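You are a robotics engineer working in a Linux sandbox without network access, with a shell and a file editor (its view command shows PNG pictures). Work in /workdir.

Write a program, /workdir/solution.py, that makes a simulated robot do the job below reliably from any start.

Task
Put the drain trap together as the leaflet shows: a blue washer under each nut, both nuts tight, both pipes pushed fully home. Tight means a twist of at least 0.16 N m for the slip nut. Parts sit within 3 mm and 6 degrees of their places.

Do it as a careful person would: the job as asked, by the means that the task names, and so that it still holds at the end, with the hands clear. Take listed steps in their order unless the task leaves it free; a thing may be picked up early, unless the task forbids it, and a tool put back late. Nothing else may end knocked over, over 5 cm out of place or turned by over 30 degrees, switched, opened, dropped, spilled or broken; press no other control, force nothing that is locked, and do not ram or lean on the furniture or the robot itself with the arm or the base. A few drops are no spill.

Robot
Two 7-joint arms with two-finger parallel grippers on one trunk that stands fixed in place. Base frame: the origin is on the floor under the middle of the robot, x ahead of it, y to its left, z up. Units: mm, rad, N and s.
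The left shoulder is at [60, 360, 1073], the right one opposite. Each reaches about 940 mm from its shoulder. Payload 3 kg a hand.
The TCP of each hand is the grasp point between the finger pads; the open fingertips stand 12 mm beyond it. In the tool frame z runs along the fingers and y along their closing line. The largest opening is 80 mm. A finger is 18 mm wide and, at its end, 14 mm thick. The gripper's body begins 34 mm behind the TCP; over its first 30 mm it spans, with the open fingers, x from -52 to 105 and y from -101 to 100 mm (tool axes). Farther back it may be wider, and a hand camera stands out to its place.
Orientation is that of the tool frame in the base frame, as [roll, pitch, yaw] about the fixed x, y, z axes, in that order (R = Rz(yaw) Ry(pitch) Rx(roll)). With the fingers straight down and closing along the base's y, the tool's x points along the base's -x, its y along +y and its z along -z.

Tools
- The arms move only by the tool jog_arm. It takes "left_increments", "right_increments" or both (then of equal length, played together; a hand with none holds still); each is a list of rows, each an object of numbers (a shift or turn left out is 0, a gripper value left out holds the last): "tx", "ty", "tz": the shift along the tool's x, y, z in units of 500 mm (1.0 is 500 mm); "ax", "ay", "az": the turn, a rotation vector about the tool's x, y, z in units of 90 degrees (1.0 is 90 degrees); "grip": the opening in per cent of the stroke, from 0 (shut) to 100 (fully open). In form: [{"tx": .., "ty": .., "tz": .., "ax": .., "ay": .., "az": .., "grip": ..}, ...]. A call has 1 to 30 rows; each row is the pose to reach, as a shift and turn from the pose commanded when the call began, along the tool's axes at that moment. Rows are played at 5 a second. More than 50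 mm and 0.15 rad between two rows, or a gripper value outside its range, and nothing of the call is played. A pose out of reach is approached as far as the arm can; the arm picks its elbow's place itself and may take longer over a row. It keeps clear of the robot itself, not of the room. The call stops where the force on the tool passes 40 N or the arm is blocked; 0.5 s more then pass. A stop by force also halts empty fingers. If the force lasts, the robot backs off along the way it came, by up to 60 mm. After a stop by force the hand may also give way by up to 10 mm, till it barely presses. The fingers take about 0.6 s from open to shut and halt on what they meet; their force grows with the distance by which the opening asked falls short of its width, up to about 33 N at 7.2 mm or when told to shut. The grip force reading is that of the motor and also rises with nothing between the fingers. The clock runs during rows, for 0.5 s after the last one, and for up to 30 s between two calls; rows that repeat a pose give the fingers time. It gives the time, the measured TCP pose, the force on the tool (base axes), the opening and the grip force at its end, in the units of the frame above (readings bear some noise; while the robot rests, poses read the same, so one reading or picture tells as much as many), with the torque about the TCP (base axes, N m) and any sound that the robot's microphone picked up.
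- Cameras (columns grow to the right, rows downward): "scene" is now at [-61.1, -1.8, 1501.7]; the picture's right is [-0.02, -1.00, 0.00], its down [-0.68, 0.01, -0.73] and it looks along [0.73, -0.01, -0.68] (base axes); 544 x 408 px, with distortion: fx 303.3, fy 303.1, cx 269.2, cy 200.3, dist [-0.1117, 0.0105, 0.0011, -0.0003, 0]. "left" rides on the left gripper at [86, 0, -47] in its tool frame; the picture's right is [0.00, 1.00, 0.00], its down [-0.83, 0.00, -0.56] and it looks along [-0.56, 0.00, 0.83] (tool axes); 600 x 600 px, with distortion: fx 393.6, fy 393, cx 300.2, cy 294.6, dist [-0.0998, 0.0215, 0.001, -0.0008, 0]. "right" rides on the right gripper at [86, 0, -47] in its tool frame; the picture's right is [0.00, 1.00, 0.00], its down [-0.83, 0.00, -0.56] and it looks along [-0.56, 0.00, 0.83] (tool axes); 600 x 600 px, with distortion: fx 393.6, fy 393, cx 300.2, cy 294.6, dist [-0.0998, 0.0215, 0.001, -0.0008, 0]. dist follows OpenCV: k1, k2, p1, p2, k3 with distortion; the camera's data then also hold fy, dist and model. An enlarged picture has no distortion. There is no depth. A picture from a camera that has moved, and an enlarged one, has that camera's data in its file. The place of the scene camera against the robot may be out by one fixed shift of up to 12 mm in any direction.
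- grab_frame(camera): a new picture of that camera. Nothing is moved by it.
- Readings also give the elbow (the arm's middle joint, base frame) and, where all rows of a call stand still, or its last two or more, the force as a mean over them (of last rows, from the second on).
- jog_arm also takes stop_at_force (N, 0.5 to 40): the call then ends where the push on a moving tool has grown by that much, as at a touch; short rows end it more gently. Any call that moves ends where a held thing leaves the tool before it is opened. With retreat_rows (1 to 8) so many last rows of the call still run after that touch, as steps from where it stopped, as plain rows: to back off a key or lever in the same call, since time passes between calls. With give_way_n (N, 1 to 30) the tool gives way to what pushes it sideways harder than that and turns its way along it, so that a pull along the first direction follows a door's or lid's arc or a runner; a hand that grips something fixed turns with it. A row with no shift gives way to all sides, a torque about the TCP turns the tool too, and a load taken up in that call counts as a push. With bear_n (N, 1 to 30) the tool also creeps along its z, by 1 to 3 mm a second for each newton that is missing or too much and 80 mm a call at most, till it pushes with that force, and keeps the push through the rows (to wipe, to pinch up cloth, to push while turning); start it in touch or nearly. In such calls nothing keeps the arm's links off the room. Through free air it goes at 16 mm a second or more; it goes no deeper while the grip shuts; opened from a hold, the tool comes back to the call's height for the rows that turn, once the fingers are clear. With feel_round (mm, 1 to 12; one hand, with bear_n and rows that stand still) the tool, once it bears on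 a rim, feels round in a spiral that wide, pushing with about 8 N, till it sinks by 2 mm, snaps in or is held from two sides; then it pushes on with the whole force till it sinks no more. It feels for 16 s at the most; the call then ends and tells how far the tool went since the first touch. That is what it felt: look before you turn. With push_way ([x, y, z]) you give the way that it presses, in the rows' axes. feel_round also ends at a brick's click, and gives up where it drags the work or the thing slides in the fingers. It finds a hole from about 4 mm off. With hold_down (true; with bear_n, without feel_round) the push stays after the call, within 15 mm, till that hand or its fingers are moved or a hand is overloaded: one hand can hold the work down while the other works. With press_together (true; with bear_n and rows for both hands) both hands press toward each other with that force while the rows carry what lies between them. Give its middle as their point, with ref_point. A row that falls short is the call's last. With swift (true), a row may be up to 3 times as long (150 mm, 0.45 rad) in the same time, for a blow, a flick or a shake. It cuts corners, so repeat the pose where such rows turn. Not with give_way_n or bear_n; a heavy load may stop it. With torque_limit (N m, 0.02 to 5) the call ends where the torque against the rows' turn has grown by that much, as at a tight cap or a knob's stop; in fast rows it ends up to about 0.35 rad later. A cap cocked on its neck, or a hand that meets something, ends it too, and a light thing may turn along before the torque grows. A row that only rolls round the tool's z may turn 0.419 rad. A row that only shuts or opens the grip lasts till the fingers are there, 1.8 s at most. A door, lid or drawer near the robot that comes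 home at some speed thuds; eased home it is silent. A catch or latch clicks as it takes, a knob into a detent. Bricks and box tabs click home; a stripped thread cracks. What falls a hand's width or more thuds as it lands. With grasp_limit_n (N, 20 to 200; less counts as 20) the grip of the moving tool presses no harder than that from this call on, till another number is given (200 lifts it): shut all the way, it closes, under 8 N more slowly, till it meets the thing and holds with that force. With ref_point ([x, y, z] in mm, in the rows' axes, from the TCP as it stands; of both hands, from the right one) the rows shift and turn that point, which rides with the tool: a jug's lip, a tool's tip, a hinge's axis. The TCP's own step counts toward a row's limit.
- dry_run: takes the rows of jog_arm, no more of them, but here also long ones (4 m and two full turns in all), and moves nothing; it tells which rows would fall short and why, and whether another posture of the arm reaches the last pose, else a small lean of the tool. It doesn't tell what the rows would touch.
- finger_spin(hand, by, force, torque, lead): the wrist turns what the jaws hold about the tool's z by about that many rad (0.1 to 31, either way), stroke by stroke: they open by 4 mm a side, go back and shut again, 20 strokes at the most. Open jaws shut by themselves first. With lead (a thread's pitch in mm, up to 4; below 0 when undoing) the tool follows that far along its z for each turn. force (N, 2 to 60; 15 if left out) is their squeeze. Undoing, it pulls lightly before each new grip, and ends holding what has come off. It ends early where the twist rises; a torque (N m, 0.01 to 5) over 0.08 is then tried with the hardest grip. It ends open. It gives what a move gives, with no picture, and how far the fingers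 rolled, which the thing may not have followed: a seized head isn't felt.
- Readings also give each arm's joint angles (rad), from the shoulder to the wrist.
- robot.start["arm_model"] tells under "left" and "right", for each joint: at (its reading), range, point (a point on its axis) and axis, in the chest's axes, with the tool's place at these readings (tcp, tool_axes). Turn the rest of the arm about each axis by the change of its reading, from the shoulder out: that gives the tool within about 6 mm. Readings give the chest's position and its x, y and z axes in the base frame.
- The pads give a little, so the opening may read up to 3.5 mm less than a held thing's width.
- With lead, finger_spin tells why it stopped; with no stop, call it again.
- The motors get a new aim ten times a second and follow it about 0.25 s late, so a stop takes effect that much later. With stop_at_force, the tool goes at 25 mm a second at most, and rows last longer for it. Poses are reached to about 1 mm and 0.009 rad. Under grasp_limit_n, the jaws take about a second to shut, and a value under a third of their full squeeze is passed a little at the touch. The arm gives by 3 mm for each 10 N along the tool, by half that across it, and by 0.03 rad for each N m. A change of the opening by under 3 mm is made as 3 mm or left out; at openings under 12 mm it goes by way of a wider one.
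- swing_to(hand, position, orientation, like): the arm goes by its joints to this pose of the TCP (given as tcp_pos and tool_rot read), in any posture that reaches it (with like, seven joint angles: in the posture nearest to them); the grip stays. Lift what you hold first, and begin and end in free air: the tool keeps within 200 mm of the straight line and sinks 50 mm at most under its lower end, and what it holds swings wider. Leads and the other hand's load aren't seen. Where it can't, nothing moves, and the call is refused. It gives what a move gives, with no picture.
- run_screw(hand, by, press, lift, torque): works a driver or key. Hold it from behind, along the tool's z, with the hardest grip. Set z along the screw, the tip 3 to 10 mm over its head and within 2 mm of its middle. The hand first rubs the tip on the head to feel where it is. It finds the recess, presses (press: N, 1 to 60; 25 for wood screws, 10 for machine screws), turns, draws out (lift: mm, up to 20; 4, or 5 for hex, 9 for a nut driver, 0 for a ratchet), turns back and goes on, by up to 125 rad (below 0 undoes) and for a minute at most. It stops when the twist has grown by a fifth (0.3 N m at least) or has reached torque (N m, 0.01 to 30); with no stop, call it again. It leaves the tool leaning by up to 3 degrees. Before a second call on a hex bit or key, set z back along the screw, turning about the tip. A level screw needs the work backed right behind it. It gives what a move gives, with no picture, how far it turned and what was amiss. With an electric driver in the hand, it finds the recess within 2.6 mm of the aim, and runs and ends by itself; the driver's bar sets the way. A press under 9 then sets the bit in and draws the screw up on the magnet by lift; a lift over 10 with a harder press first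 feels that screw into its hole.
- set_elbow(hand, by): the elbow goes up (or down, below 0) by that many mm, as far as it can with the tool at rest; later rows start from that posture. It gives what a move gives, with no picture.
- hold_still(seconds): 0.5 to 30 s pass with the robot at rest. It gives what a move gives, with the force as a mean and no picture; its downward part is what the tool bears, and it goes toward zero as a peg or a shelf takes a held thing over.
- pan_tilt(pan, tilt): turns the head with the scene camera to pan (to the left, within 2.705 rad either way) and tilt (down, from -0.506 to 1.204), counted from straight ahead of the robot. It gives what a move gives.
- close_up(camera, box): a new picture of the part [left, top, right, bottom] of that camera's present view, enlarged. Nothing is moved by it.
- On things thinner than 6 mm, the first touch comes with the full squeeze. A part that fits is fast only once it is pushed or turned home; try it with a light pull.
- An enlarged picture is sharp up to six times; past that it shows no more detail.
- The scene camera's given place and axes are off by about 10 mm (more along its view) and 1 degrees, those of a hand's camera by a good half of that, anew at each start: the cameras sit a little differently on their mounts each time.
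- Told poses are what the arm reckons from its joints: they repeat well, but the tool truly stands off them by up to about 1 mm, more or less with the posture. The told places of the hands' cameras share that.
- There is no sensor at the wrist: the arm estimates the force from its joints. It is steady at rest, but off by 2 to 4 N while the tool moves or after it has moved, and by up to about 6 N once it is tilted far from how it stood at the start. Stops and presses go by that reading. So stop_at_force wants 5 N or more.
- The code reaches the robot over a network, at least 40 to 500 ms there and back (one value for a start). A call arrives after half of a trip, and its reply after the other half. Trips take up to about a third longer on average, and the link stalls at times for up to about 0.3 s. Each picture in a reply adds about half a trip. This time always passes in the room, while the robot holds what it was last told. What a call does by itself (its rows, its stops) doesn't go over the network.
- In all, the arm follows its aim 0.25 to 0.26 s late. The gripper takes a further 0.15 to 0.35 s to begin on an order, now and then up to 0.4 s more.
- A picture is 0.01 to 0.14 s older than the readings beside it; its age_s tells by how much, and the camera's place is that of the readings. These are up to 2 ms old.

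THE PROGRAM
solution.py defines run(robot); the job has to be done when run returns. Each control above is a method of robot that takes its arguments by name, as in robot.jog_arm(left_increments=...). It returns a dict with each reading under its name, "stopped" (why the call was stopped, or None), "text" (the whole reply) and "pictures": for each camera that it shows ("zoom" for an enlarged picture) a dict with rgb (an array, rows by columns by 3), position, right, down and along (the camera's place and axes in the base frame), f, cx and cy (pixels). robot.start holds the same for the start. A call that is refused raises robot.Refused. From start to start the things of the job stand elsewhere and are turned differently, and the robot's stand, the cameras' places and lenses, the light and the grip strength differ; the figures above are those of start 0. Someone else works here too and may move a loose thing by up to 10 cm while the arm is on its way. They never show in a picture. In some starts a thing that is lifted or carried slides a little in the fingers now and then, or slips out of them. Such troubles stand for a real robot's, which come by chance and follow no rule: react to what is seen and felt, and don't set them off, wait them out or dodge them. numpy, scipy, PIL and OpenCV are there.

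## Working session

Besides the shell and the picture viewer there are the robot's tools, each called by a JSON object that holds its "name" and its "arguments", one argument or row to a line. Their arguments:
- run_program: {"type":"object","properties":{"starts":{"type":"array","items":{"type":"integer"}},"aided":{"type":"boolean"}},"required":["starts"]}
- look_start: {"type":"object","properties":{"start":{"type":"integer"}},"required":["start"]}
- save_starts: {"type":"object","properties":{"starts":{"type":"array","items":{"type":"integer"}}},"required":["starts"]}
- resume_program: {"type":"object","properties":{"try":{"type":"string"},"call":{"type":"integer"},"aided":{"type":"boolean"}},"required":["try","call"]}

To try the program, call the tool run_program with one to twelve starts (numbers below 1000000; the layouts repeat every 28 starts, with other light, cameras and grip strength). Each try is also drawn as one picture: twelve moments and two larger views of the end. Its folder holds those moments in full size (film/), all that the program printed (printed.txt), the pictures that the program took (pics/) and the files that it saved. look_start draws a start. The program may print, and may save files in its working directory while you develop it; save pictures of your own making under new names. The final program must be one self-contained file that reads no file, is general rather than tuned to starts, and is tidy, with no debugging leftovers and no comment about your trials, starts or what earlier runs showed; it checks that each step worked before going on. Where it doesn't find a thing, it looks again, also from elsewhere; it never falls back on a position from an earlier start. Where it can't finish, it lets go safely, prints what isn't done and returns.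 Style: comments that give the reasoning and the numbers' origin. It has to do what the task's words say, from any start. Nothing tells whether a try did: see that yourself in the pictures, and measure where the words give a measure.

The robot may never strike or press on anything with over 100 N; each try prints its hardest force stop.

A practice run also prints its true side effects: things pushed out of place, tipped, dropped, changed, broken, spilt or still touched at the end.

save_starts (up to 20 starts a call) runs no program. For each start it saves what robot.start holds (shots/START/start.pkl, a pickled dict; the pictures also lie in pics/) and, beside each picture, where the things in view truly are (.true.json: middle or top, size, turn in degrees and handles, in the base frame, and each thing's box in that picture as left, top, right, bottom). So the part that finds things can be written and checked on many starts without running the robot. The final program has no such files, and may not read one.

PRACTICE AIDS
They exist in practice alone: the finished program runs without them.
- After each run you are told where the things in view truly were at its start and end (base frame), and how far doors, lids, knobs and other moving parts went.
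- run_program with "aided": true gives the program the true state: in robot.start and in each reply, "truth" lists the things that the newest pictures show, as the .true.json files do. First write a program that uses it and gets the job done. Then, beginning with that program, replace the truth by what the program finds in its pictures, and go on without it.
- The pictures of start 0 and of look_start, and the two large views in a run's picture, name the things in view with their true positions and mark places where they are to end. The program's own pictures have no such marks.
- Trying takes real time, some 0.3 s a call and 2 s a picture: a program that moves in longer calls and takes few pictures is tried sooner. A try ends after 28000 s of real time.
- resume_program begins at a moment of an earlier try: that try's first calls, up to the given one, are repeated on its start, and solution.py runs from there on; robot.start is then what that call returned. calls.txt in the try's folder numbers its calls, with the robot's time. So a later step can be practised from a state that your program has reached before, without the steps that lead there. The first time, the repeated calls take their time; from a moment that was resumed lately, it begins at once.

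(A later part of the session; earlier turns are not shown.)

```bash
cd /workdir/dev; wc -l p*.py dbg.py; cat mk.sh; cat p1_core.py
```

```text
  296 p1_core.py
  155 p2_parts.py
  194 p3_find.py
  164 p4_arms.py
  256 p5_plan.py
  416 p6_job.py
   89 dbg.py
 1570 total
#!/bin/sh
cd /workdir/dev; cat p1_core.py p2_parts.py p3_find.py p4_arms.py p5_plan.py p6_job.py "$@" > ../solution.py; python3 -m py_compile ../solution.py; wc -l ../solution.py
import copy

import cv2
import numpy as np
from scipy.spatial.transform import Rotation

# ---------------------------------------------------------------------------
# Poses: 4 x 4 matrices, in mm
# ---------------------------------------------------------------------------

X, Y, Z = np.eye(3)
HANDS = ("left", "right")


def unit(v):
    return v / np.maximum(np.linalg.norm(v, axis=-1, keepdims=True), 1e-9)


def rotation(vector):
    return cv2.Rodrigues(np.array(vector, float))[0]


def about(axis, degrees):
    return rotation(np.asarray(axis) * np.radians(degrees))


def rotation_vector(matrix):
    return Rotation.from_matrix(matrix[:3, :3]).as_rotvec()


def angle(a, b):
    """Degrees between two unit vectors."""
    return np.degrees(np.arccos(np.clip(a @ b, -1, 1)))


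def bringing(a, b):
    """The smallest rotation that takes the unit vector a to b."""
    axis = np.cross(a, b)
    if np.linalg.norm(axis) < 1e-9:
        axis = np.cross(a, [0.6, 0.8, 0])
    return about(unit(axis), angle(a, b))


def pose(position=(0, 0, 0), axes=np.eye(3)):
    matrix = np.eye(4)
    matrix[:3, :3], matrix[:3, 3] = axes, position
    return matrix


def inverse(frame):
    return pose(-frame[:3, 3] @ frame[:3, :3], frame[:3, :3].T)


def carry(frame, points):
    """Points given in a frame, expressed in that frame's parent."""
    return np.asarray(points, float) @ frame[:3, :3].T + frame[:3, 3]


def shifted(frame, shift):
    return pose(frame[:3, 3] + shift, frame[:3, :3])


def turned(frame, turn, pivot):
    return pose(pivot + turn @ (frame[:3, 3] - pivot), turn @ frame[:3, :3])


def between(a, b, share):
    turn = rotation(share * rotation_vector(inverse(a) @ b))
    return pose(a[:3, 3] + share * (b[:3, 3] - a[:3, 3]), a[:3, :3] @ turn)


def gap(a, b):
    """How far two poses are apart: mm and degrees."""
    return (np.linalg.norm(a[:3, 3] - b[:3, 3]),
            np.degrees(np.linalg.norm(rotation_vector(inverse(a) @ b))))


def spokes(count):
    t = (np.arange(count) + 0.5) * 2 * np.pi / count
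    return np.c_[np.cos(t), np.sin(t), 0 * t]


def grid(*ranges):
    return np.stack(np.meshgrid(*ranges, indexing="ij"), -1).reshape(-1, len(ranges)).astype(float)


def span(half, step):
    return np.arange(-round(half / step), round(half / step) + 1) * float(step)


# ---------------------------------------------------------------------------
# Pictures, and fitting edge models to them
# ---------------------------------------------------------------------------

# Colour mixes in which an edge is looked for. Wood is poor in blue, so white
# plastic stands out best in the blue channel alone.
LIGHT, WHITE, BLUE, RED = [0.33, 0.34, 0.33], [0, 0, 1], [-0.7, 0, 0.7], [0.7, -1, 0]
ANY = [0, 0, 0]  # any change of colour, where the background is unknown


class View:
    """One picture with its camera's pose and lens."""

    def __init__(self, picture, frame):
        self.rgb = cv2.GaussianBlur(picture["rgb"].astype(np.float32), (0, 0), 0.7)
        self.frame = frame
        self.focal = np.array([picture["f"], picture.get("fy", picture["f"])])
        self.centre = np.array([picture["cx"], picture["cy"]])
        self.dist = np.array(picture.get("dist", np.zeros(5)), float)
        self.hidden = np.zeros(self.rgb.shape[:2], np.uint8)

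    @property
    def eye(self):
        return self.frame[:3, 3]

    def project(self, points):
        q = (points - self.eye) @ self.frame[:3, :3]
        depth = np.maximum(q[..., 2], 1.0)
        x, y = np.clip(q[..., 0] / depth, -3, 3), np.clip(q[..., 1] / depth, -3, 3)
        k1, k2, p1, p2, k3 = self.dist
        r = x * x + y * y
        return np.stack([x * k + 2 * p1 * x * y + p2 * (r + 2 * x * x),
                         y * k + 2 * p2 * x * y + p1 * (r + 2 * y * y)], -1) * self.focal + self.centre

    def rays(self, pixels):
        flat = (np.asarray(pixels, float).reshape(-1, 1, 2) - self.centre) / self.focal
        flat = cv2.undistortPoints(flat, np.eye(3), self.dist)[:, 0]
        return unit(np.c_[flat, np.ones(len(flat))]) @ self.frame[:3, :3].T

    def sample(self, pixels, image=None):
        pixels = pixels.astype(np.float32)
        return cv2.remap(self.rgb if image is None else image, pixels[..., 0], pixels[..., 1],
                         cv2.INTER_LINEAR, borderMode=cv2.BORDER_REPLICATE)

    def shows(self, pixels):
        size = np.array(self.hidden.shape[::-1])
        at = np.clip(np.round(pixels), 0, size - 1).astype(int)
        inside = ((pixels > 3) & (pixels < size - 4)).all(-1)
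        return inside & (self.hidden[at[..., 1], at[..., 0]] == 0)

    def hide(self, corners):
        """Leave what lies behind a convex body out of later fits."""
        hull = cv2.convexHull(np.round(self.project(corners)).astype(np.int32))
        cv2.fillConvexPoly(self.hidden, hull, 1)
        cv2.polylines(self.hidden, [hull], True, 1, 5)


def edge(points, tangents, rising, mix):
    """Edge samples as rows of: point, tangent, the way in which the mix rises, the mix."""
    return np.stack(np.broadcast_arrays(points, tangents, rising, np.array(mix, float)), 1)


def drawn(view, frame, edges):
    """Where edge samples fall in a picture, and their normals there."""
    at, along, up = (view.project(carry(frame, edges[:, 0] + 0.1 * d))
                     for d in (0, edges[:, 1], edges[:, 2]))
    normal = unit((along - at)[:, ::-1] * [1, -1])
    return at, normal * np.where(((up - at) * normal).sum(1) < 0, -1, 1)[:, None]


def steepness(change, mix):
    """How well a change of colour suits an edge. In shade or before the leaflet, white may be the darker side."""
    mixed, plain = (change * mix).sum(-1), np.linalg.norm(change, axis=-1) / 1.73
    return np.where((mix == WHITE).all(-1), np.maximum(mixed, plain / 2), np.where(mix.any(-1), mixed, plain))


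def snap(view, at, normal, mix, reach):
    """The offset (px) of the best edge along each normal, and whether there is one."""
    t = np.arange(-reach - 1, reach + 1.1, 0.5)
    profile = view.sample(at[:, None] + t[:, None] * normal[:, None])
    slope, t = steepness(profile[:, 2:] - profile[:, :-2], mix[:, None]), t[2:-2]
    before, peak, after = slope[:, :-2], slope[:, 1:-1], slope[:, 2:]
    merit = np.sqrt(np.maximum(peak, 0)) * (peak >= before) * (peak >= after)
    best = np.arange(len(at)), np.argmax(merit * np.exp(-0.5 * (t / reach) ** 2), 1)
    a, b, c = before[best], peak[best], after[best]
    offset = t[best[1]] + np.clip(0.25 * (a - c) / np.minimum(a - 2 * b + c, -1e-6), -0.5, 0.5)
    return offset, merit[best] ** 2 > 2.5  # grey levels a pixel: above the smoothed grain


def fit(views, model, frame, loose, reaches=(6, 4, 2.5, 1.5), pivot=(0, 0, 0)):
    """Refine a pose so that the model's edges lie on those of the pictures.

    model(eye) gives the edges seen from a point of its own frame. loose is how
    far the first pose may be out: mm along and degrees about its three axes.
    Returns the pose and the share of the visible samples that lie on an edge.
    """
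    scale = np.r_[loose[:3], np.radians(loose[3:])]

    def moved(x):
        x = x * scale
        return frame @ shifted(turned(np.eye(4), rotation(x[3:]), np.array(pivot)), x[:3])

    def misses(x):
        there = moved(x)
        return np.concatenate([((view.project(carry(there, points)) - found) * normal).sum(1)
                               for view, points, found, normal in matches])

    x = np.zeros(6)
    for reach in reaches:
        now, matches, visible = moved(x), [], 0
        for view in views:
            edges = model(carry(inverse(now), view.eye))
            at, normal = drawn(view, now, edges)
            seen = view.shows(at)
            if seen.sum() < max(10, 0.3 * len(at)):
                continue
            offset, good = snap(view, at, normal, edges[:, 3], reach)
            good &= seen
            visible += seen.sum()
            matches.append((view, edges[good, 0], (at + offset[:, None] * normal)[good], normal[good]))
        if sum(len(match[1]) for match in matches) < 10:
            return frame, 0.0
        for _ in range(3):
            miss = misses(x)
            slopes = np.stack([(misses(x + 1e-3 * e) - miss) / 1e-3 for e in np.eye(6)], 1)
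            # Cauchy weights drop wrong matches; a match counts as good to a pixel.
            weighted = slopes / (1 + (3 * miss / reach) ** 2)[:, None]
            x = x - np.linalg.solve(weighted.T @ slopes + np.eye(6), weighted.T @ miss + x)
    # From near by, the models' own doubt of half a millimetre is more than the pictures'.
    nearest = min(np.linalg.norm(view.eye - carry(frame, pivot)) / view.focal[0] for view in views)
    return moved(x), (abs(misses(x)) < max(0.8, 0.5 / nearest)).sum() / visible


def search(view, model, frames, shifts, width=2.0):
    """Coarse match: the best of some poses, each tried with every shift (base axes)."""
    smooth = cv2.GaussianBlur(view.rgb, (0, 0), width / 2)
    best, most = frames[0], -np.inf
    for frame in frames:
        edges = model(carry(inverse(frame), view.eye))[::2]
        step = width * drawn(view, frame, edges)[1]
        at = view.project(carry(frame, edges[:, 0]) + shifts[:, None])
        change = view.sample(at + step, smooth) - view.sample(at - step, smooth)
        # The cap keeps a few harsh edges from outvoting many fair ones.
        scores = (np.tanh(steepness(change, edges[:, 3]) / 20) * view.shows(at)).mean(1)
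        if scores.max() > most:
            best, most = shifted(frame, shifts[scores.argmax()]), scores.max()
    return best


# ---------------------------------------------------------------------------
# The hand as its own camera sees it
# ---------------------------------------------------------------------------

# Straight edges of a finger, measured from hand pictures: from, to (tool x,
# distance out from the pad's face, tool z), samples, and for the borders of the
# black pad the way in which the picture gets lighter.
FINGER_EDGES = [
    ((8.89, 9.31, -4.07), (8.64, 9.38, 9.43), 14, (0, 1, 0)),
    ((7.46, 7.94, -5.43), (-8.58, 8.10, -5.27), 12, (0, 1, 0)),
    ((-9.09, 7.47, -4.91), (-8.90, 0.54, -4.81), 7, (-1, 0, 0)),
    ((6.89, 8.33, 11.71), (6.44, 0.49, 11.87), 8, (0, 0, 1)),
    ((-9.17, 8.61, -6.48), (-10.63, 17.69, -21.98), 20, None),
    ((8.77, 14.30, -4.18), (8.60, 14.25, 9.35), 10, None),
    ((8.66, 7.76, -4.88), (8.68, 0.52, -4.86), 5, None),
]


def finger_edges(opening):
    rows = []
    for mirror in ([1, 1, 1], [1, -1, 1]):
        for a, b, count, lighter in FINGER_EDGES:
            a, b = (np.array([a, b]) + Y * opening / 2) * mirror
            points = a + (b - a) * ((np.arange(count) + 0.5) / count)[:, None]
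            rows.append(edge(points, unit(b - a), np.multiply(lighter or Y, mirror),
                             LIGHT if lighter else ANY))
    return np.concatenate(rows)


def told_frame(picture):
    axes = np.c_[picture["right"], picture["down"], picture["along"]]
    return pose(picture["position"], Rotation.from_matrix(axes).as_matrix())


def find_mount(pictures, told, opening):
    """The camera's true pose in the tool frame, from where it sees the fingers."""
    views = [View(picture, told) for picture in pictures]
    edges = finger_edges(opening)
    # In the mean of the pictures the fingers stay sharp while the background fades.
    mean = View(dict(pictures[0], rgb=np.mean([p["rgb"] for p in pictures], 0)), told)
    # The mount is out by some 4 mm across the view and 7 mm along it; cover over three times that.
    shifts = grid(span(13, 1), span(13, 1), span(26, 2)) @ told[:3, :3].T
    first = search(mean, lambda eye: edges, [pose()], shifts, 3.0)
    seen, share = fit(views, lambda eye: edges, first, [5, 5, 5, 0.8, 0.8, 0.8])
    return inverse(seen) @ told, share


def hide_fingers(view, tool, opening):
    pad = grid([-9, 9], [0, 14.5], [-5.5, 12])
    shank = np.r_[grid([-9, 9], [8, 16], [-5]), grid([-11, 11], [17, 27], [-22, -34])]
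    for mirror in ([1, 1, 1], [1, -1, 1]):
        for piece in (pad, shank):
            view.hide(carry(tool, (piece + Y * opening / 2) * mirror))
    view.hide(carry(tool, grid([-20, 20], span(100, 20), [-34, -50])))
```

```bash
cd /workdir/dev; cat p2_parts.py p3_find.py
```

```text
# ---------------------------------------------------------------------------
# The parts. All sizes were measured in enlarged hand pictures. A part's frame
# lies in the middle of the face that is lowest in the finished trap, z up.
# ---------------------------------------------------------------------------


def cylinder_distance(points, radius, low, high):
    out = np.stack([np.hypot(points[..., 0], points[..., 1]) - radius,
                    np.maximum(low - points[..., 2], points[..., 2] - high)], -1)
    return np.linalg.norm(np.maximum(out, 0), axis=-1) + np.minimum(out.max(-1), 0)


def box_distance(points, low, high):
    out = np.maximum(np.asarray(low) - points, points - np.asarray(high))
    return np.linalg.norm(np.maximum(out, 0), axis=-1) + np.minimum(out.max(-1), 0)


def flanks(eye, middles, ways, radius, mix):
    """The two lines along which the sight grazes a tube."""
    toward = eye - middles
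    toward = toward - (toward * ways).sum(-1, keepdims=True) * ways
    near = np.minimum(radius / np.maximum(np.linalg.norm(toward, axis=1, keepdims=True), 1e-6), 1)
    toward = unit(toward)
    outs = [near * toward + side * np.sqrt(1 - near ** 2) * np.cross(ways, toward) for side in (1, -1)]
    return np.concatenate([edge(middles + radius * out, ways, -out, mix)[near[:, 0] < 1] for out in outs])


def unhidden(edges, eye, solid):
    """The edge samples that the part itself doesn't cover."""
    steps = np.arange(1.0, 130, 1.5)[:, None]
    return edges[~solid(edges[:, :1] + steps * unit(eye - edges[:, :1])).any(1)]


class Round:
    """A part turned about z. Its walls are lists of (radius, height), bottom to top.

    creases are the heights of inner ridges that show against the part itself,
    unseen those of ridges that never show.
    """

    symmetric = True

    def __init__(self, name, mix, outer, inner, creases=(), unseen=(), width=None):
        self.name, self.mix, self.creases, self.unseen = name, mix, creases, unseen
        self.outer, self.inner = np.array(outer, float), np.array(inner, float)
        self.radius, self.height = self.outer[:, 0].max(), self.outer[-1, 1]
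        self.width = width or 2 * self.radius  # where the pads take it
        self.bore = self.inner[-1, 0]
        self.middle = Z * (self.outer[0, 1] + self.height) / 2
        self.skin = np.concatenate([self.radius * spokes(12) + Z * z
                                    for z in np.linspace(0, self.height, 2 + int(self.height / 25))])

    def solid(self, points):
        r, z = np.hypot(points[..., 0], points[..., 1]), points[..., 2]
        return ((r < np.interp(z, self.outer[:, 1], self.outer[:, 0], left=0, right=0) - 0.1)
                & (r > np.interp(z, self.inner[:, 1], self.inner[:, 0]) + 0.1))

    def distance(self, points):
        return cylinder_distance(points, max(self.radius, self.width / 2), self.outer[0, 1], self.height)

    def edges(self, eye):
        section = np.r_[self.outer, self.inner[::-1]]
        sides = np.roll(section, -1, 0) - section
        normals = unit(sides[:, ::-1] * [1, -1])
        out, rows = spokes(72), []
        around = np.cross(Z, out)
        for i, (r, z) in enumerate(section):
            a, b = normals[i - 1], normals[i]
            if a[0] * b[1] - a[1] * b[0] > 0 and z not in self.unseen:  # only a ridge can be part of the outline
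                points = r * out + z * Z
                a, b = a[0] * out + a[1] * Z, b[0] * out + b[1] * Z
                faces_a, faces_b = (((eye - points) * n).sum(1) > 0 for n in (a, b))
                rows.append(edge(points, around, -a - b, self.mix)[faces_a != faces_b])
                if i >= len(self.outer) and z in self.creases:  # a bore is darker than its rim
                    rows.append(edge(points, around, out, LIGHT)[faces_a & faces_b])
            if sides[i, 0] == 0 and sides[i, 1] > 8:
                heights = np.arange(z + 2, z + sides[i, 1] - 1, 3)
                rows.append(flanks(eye, heights[:, None] * Z, Z, r, self.mix))
        return unhidden(np.concatenate(rows), eye, self.solid)


class Elbow:
    """The outlet elbow: up along z, round a quarter circle, then out along x."""

    name, mix, symmetric = "outlet elbow", WHITE, False
    radius, width, bore = 19.0, 38.0, 17.0
    rise, sweep, length = 62.0, 35.0, 95.0  # straight leg, radius of the curve, reach of the outlet
    level = rise + sweep
    height = level + radius
    middle, outlet = np.array([30.0, 0, 70]), np.array([length, 0, level])

    def __init__(self):
        t = np.linspace(0, np.pi / 2, 15)[:, None]
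        leg, outlet = np.arange(5, self.rise, 3), np.arange(self.sweep + 3, self.length - 1, 3)
        self.line = np.r_[leg[:, None] * Z,
                          self.sweep * ((1 - np.cos(t)) * X + np.sin(t) * Z) + self.rise * Z,
                          outlet[:, None] * X + self.level * Z]
        self.ways = np.r_[[Z] * len(leg), np.sin(t) * X + np.cos(t) * Z, [X] * len(outlet)]
        self.skin = np.concatenate([carry(pose(self.line[i] - 5 * Z * (i == 0), bringing(Z, self.ways[i])),
                                          self.radius * spokes(8))
                                    for i in np.linspace(0, len(self.line) - 1, 8).astype(int)])

    def distance(self, points):
        x, y, z = points[..., 0], points[..., 1], points[..., 2]
        curve = np.hypot(np.hypot(x - self.sweep, z - self.rise) - self.sweep, y) - self.radius
        outlet = np.stack([z - self.level, y, x], -1)
        return np.minimum.reduce([cylinder_distance(points, self.radius, 0, self.rise + 1),
                                  np.where((x < self.sweep) & (z > self.rise), curve, np.inf),
                                  cylinder_distance(outlet, self.radius, self.sweep - 1, self.length)])

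    def solid(self, points):
        return self.distance(points) < -0.1

    def edges(self, eye):
        rows = [flanks(eye, self.line, self.ways, self.radius, WHITE)]
        # The lower end is chamfered, so its outline lies a little above its face.
        for end, chamfer in ((pose(2.5 * Z, about(X, 180)), 2.5), (pose(self.outlet, about(Y, 90)), 0)):
            out, face = spokes(48) @ end[:3, :3].T, end[:3, 2]
            points, around = end[:3, 3] + self.radius * out, np.cross(face, out)
            open_to_eye = (eye - end[:3, 3]) @ face > 0
            outline = (((eye - points) * out).sum(1) > 0) != open_to_eye
            rows.append(edge(points, around, -out - face, WHITE)[outline])
            if open_to_eye:
                rows.append(edge(points - (self.radius - self.bore) * out + chamfer * face, around, out, LIGHT))
        return unhidden(np.concatenate(rows), eye, self.solid)


BLUE_WASHER = Round("blue washer", BLUE, [(22, 0), (23, 2), (23, 6), (22, 8)],
                    [(19.65, 0), (19.25, 2), (19.25, 6), (19.65, 8)])
RED_WASHER = Round("red washer", RED, [(15, 0), (16.5, 3), (16.5, 9), (22, 9), (22, 13)],
                   [(12.85, 0), (12.85, 13)], creases=(0, 13))
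NUT = Round("slip nut", WHITE, [(28.6, 0), (28.6, 18), (27.3, 19.5)],
            [(26, 0), (26, 16), (20, 16), (21, 19.5)], creases=(19.5,), width=60)  # over its ribs
TAILPIECE = Round("tailpiece", WHITE, [(17.6, 0), (18.9, 3), (18.9, 105), (22, 105), (22, 108)],
                  [(17, 0), (17.15, 108)], creases=(108,), width=38)
ELBOW = Elbow()
# A mouth of the bend, with its frame in the rim: the washer's recess, then the socket.
MOUTH = Round("mouth", WHITE, [(21, -75), (21, -32), (24, -32), (24, -16), (25.3, -16), (25.3, -1.5), (25, 0)],
              [(17, -75), (17, -30), (19.5, -30), (19.5, -3), (23.45, -3), (23.45, 0)],
              creases=(-30, -3, 0), unseen=(-75, -32, -16))

RECESS, SOCKET = 3.0, 30.4    # under the rim: the washer's seat and the pipe's stop
SPIGOT = 9.0                  # the red washer's length under its flange
MOUTH_SPACING = 90.0
MOUTH_HEIGHTS = {"low": 118.0, "high": 148.0}  # over the board
BOARD_THICKNESS = 18.0
RAIL_HEIGHT = 8.0             # the blue washers are laid out on rails
NUT_RESTS, NUT_SEATS = 4.0, 11.0  # its foot under the rim: set on the thread, and screwed home
NUT_TURNS = 3                 # from the one to the other
PIPE_END = 17.6               # the radius of the pipes' chamfered ends
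# How far over its seat a part's lower face is level with the top of what it goes onto.
ENTRY = {BLUE_WASHER: RECESS, NUT: NUT_SEATS - RECESS + BLUE_WASHER.height, RED_WASHER: SPIGOT,
         TAILPIECE: SOCKET - NUT_SEATS + NUT.height, ELBOW: SOCKET - NUT_SEATS + NUT.height}


# ---------------------------------------------------------------------------
# Finding things. Cheap cues give guesses; the edge models then have to confirm
# a guess from two places, which also rules out the drawings on the leaflet.
# ---------------------------------------------------------------------------

CONFIRMED = 0.5  # share of a model's samples on an edge; chance gives about 0.25


def colour_mask(view, mix):
    """Colour ratios, so that brightness doesn't matter. Wood has green/red 0.65, blue/red 0.4."""
    r, g, b = np.moveaxis(view.rgb + 4, 2, 0)
    if mix == BLUE:
        mask = (b > 1.2 * r) & (b > 1.08 * g) & (b - r > 10)
    elif mix == RED:
        mask = (g < 0.48 * r) & (b > 0.68 * g) & (r > 50)
    else:
        mask = (b > 0.62 * r) & (b < 1.25 * r) & (g < 1.08 * r) & (b > 1.25 * np.median(b))
    return (mask & (view.hidden == 0)).astype(np.uint8)


def circle_from(view, outline):
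    """The direction, angular radius and two possible axes of a circle with this outline, or None."""
    rays = view.rays(outline)
    axes = bringing(Z, unit(rays.mean(0)))
    flat = rays @ axes
    flat = 1000 * flat[:, :2] / flat[:, 2:]
    middle, sizes, degrees = cv2.fitEllipse(flat.astype(np.float32))
    if not min(sizes) > 0.25 * max(sizes):
        return None
    ways = about(Z, degrees)
    if abs(np.linalg.norm((flat - middle) @ ways[:2, :2] / sizes * 2, axis=1) - 1).mean() > 0.05:
        return None
    ray = axes @ unit(np.r_[middle, 1000])
    aslant, short = min(sizes) / max(sizes), axes @ ways[:, np.argmin(sizes)]
    return ray, max(sizes) / 2000, [s * np.sqrt(1 - aslant ** 2) * short - aslant * ray for s in (1, -1)]


def holes(view):
    """Round holes in white things. Light and shade vary, so many thresholds are tried."""
    found = []
    for level in range(240, 40, -12):
        outlines, family = cv2.findContours((view.rgb[..., 2] > level).astype(np.uint8),
                                            cv2.RETR_CCOMP, cv2.CHAIN_APPROX_NONE)
        for i, outline in enumerate(outlines):
            circle = family[0, i, 3] >= 0 and len(outline) > 45 and circle_from(view, outline)
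            if circle and not any(np.linalg.norm(circle[0] - ray) + abs(circle[1] - size) < 0.2 * size
                                  for ray, size, _ in found):
                found.append(circle)
    return found


def discs(view, mix):
    """Round patches of a colour."""
    mask = cv2.morphologyEx(colour_mask(view, mix), cv2.MORPH_CLOSE, np.ones((5, 5), np.uint8))
    hulls = [cv2.convexHull(outline) for outline in
             cv2.findContours(mask, cv2.RETR_EXTERNAL, cv2.CHAIN_APPROX_NONE)[0] if len(outline) > 45]
    return list(filter(None, (circle_from(view, hull) for hull in hulls if len(hull) > 7)))


def confirm(views, model, frame, pivot):
    """How well the two best views bear a pose out, and the pose that they give together."""
    shares = [fit([view], model, frame, [2, 2, 2, 3, 3, 3], (5, 2.5, 1.5), pivot)[1] for view in views]
    order = np.argsort(shares)[::-1]
    good = [views[i] for i in order if shares[i] > CONFIRMED]
    if len(good) < 2:
        return 0.0, frame
    return shares[order[0]] + shares[order[1]], fit(good, model, frame, [4, 4, 4, 6, 6, 6], (5, 4), pivot)[0]


def mouth_frame(which):
    """A mouth in the bench frame: origin on the board under the bend, y toward the high mouth."""
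    return pose([0, MOUTH_SPACING / 2 * (1 if which == "high" else -1), MOUTH_HEIGHTS[which]])


def both_mouths(eye):
    rows = []
    for which in MOUTH_HEIGHTS:
        place = mouth_frame(which)[:3, 3]
        rows.append(MOUTH.edges(eye - place))
        rows[-1][:, 0] += place
    return np.concatenate(rows)


def find_bench(views):
    """The bench frame from a pair of mouths at the right spacing and heights, or None."""
    rims = []
    for view in views:
        for ray, size, axes in holes(view):
            if max(axis[2] for axis in axes) > 0.9:
                first = pose(view.eye + ray * MOUTH.inner[0, 0] / size + RECESS * Z)
                frame, share = fit([view], MOUTH.edges, first, [15, 15, 15, 0, 0, 0])
                if share > 0.8 * CONFIRMED:
                    rims.append((share, frame[:3, 3]))
    rims = [rim for _, rim in sorted(rims, key=lambda entry: -entry[0])]
    step, tried, best = MOUTH_HEIGHTS["high"] - MOUTH_HEIGHTS["low"], [], (0.0, None)
    for high in rims:
        for low in rims:
            dx, dy, dz = high - low
            origin = (high + low) / 2 - Z * np.mean(list(MOUTH_HEIGHTS.values()))
            if (abs(np.hypot(dx, dy) - MOUTH_SPACING) < 8 and abs(dz - step) < 10
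                    and all(np.linalg.norm(origin - other) > 3 for other in tried)):
                tried.append(origin)
                frame = pose(origin, rotation(Z * np.arctan2(-dx, dy)))
                frame = fit(views, both_mouths, frame, [4, 4, 4, 0, 0, 4], (6, 4, 3))[0]
                best = max(best, (confirm(views, both_mouths, frame, 133 * Z)[0], frame), key=lambda e: e[0])
    return best[1]


# Where loose parts are looked for, in the bench frame: the board and as far round it as the arms reach.
SEARCH_LOW, SEARCH_HIGH = np.array([-330, -560]), np.array([210, 560])


def rests(kind, frame, scene, doubt):
    """Whether a part so placed would lie on something, neither in the air nor sunk in."""
    skin = carry(frame, kind.skin)
    place, floor = carry(inverse(scene.bench), skin[0])[:2], scene.over_floor(skin).min()
    return (-doubt < floor and min(floor, scene.from_trap(skin).min()) < doubt
            and (place > SEARCH_LOW).all() and (place < SEARCH_HIGH).all())


def round_guesses(kind, view, circles):
    """Poses, either way up, for a part whose hole (white ones) or outline (washers) was seen."""
    radius, level = {NUT: (20.5, 18.5), TAILPIECE: (17.15, 108), RED_WASHER: (22, 11), BLUE_WASHER: (23, 4)}[kind]
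    for ray, size, axes in circles:
        seen = view.eye + ray * radius / size
        if kind is TAILPIECE:
            axes = [Z]
        else:
            axes = [Z] + [axis for axis in axes if 0.4 < axis[2] < 0.98] + [-Z] * (kind is not BLUE_WASHER)
        for axis in axes:
            yield pose(seen - level * axis, bringing(Z, axis))


def pipe_guesses(kind, views, bench):
    """Poses of a lying pipe, or the upright elbow: its core is white in all views, and its sides aren't."""
    cell, reach = 4, 30
    xs, ys = (np.arange(a, b, cell) for a, b in zip(SEARCH_LOW, SEARCH_HIGH))
    masks = [colour_mask(view, WHITE).astype(np.float32) for view in views]

    def whiteness(level):
        white = seen = 0
        for view, mask in zip(views, masks):
            at = view.project(carry(bench, grid(xs, ys, [level]))).reshape(len(xs), len(ys), 2)
            white, seen = white + view.sample(at, mask) * view.shows(at), seen + view.shows(at)
        return ((white / np.maximum(seen, 2)) ** 2).astype(np.float32)

    line = ELBOW.line if kind is ELBOW else np.arange(4, 105, 3)[:, None] * Z
    stances = [(pose(Z * level, about(X, roll)), line, level)
               for level in (19, 19 - BOARD_THICKNESS) for roll in ((90, -90) if kind is ELBOW else (90,))]
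    if kind is ELBOW:
        stances.append((pose(), line[line[:, 2] > ELBOW.level - 8], ELBOW.level))
    cells = grid(span(reach, 1), span(reach, 1)) * cell
    for stance, core, level in stances:
        core, white, peaks = carry(stance, core), whiteness(level), []
        middle = core.mean(0) * [1, 1, 0]
        for yaw in range(0, 360, 10):
            away = np.linalg.norm(cells[:, None] - ((core - middle) @ about(Z, yaw).T)[:, :2], axis=2)
            inside, beside = away[:, 3:-3].min(1) < 14, abs(away.min(1) - 30) < 6
            kernel = (inside / inside.sum() - beside / beside.sum()).reshape(2 * reach + 1, -1)
            match = cv2.filter2D(white, -1, kernel)
            i, j = np.unravel_index(match.argmax(), match.shape)
            peaks.append((match.max(), pose([xs[i], ys[j], 0], about(Z, yaw)) @ shifted(stance, -middle)))
        for i, (match, frame) in enumerate(peaks):
            if match > 0.4 and match >= max(peaks[i - 1][0], peaks[(i + 1) % len(peaks)][0]):
                yield bench @ frame


def find_parts(views, scene, wanted):
    """The loose parts as (kind, pose), at most as many of a kind as the list wanted names."""
    white_holes, found = [holes(view) for view in views], []
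    for kind in dict.fromkeys(wanted):
        guesses = []
        if kind is not ELBOW:
            for view, circles in zip(views, white_holes):
                circles = circles if kind.mix == WHITE else discs(view, kind.mix)
                guesses += [fit([view], kind.edges, frame, [15, 15, 15, 8, 8, 0], pivot=kind.middle)
                            for frame in round_guesses(kind, view, circles) if rests(kind, frame, scene, 60)]
            guesses = [guess for guess in guesses if guess[1] > CONFIRMED]
        if kind in (ELBOW, TAILPIECE):
            guesses += [fit(views, kind.edges, frame, [6, 6, 6, 8, 8, 8], (9, 7, 5, 4), kind.middle)
                        for frame in pipe_guesses(kind, views, scene.bench)]
        found += [(*confirm(views, kind.edges, frame, kind.middle), kind)
                  for frame, _ in guesses if rests(kind, frame, scene, 15)]
    parts = []
    for score, frame, kind in sorted(found, key=lambda entry: -entry[0]):
        middle = carry(frame, kind.middle)
        if (score and rests(kind, frame, scene, 7)
                and all(np.linalg.norm(other.middle - middle) > 6 for other in scene.fitted if other.kind is kind)
                and sum(other is kind for other, _ in parts) < wanted.count(kind)
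                and all(np.linalg.norm(carry(place, other.middle) - middle) > 25 for other, place in parts)):
            parts.append((kind, frame))
    return parts
```

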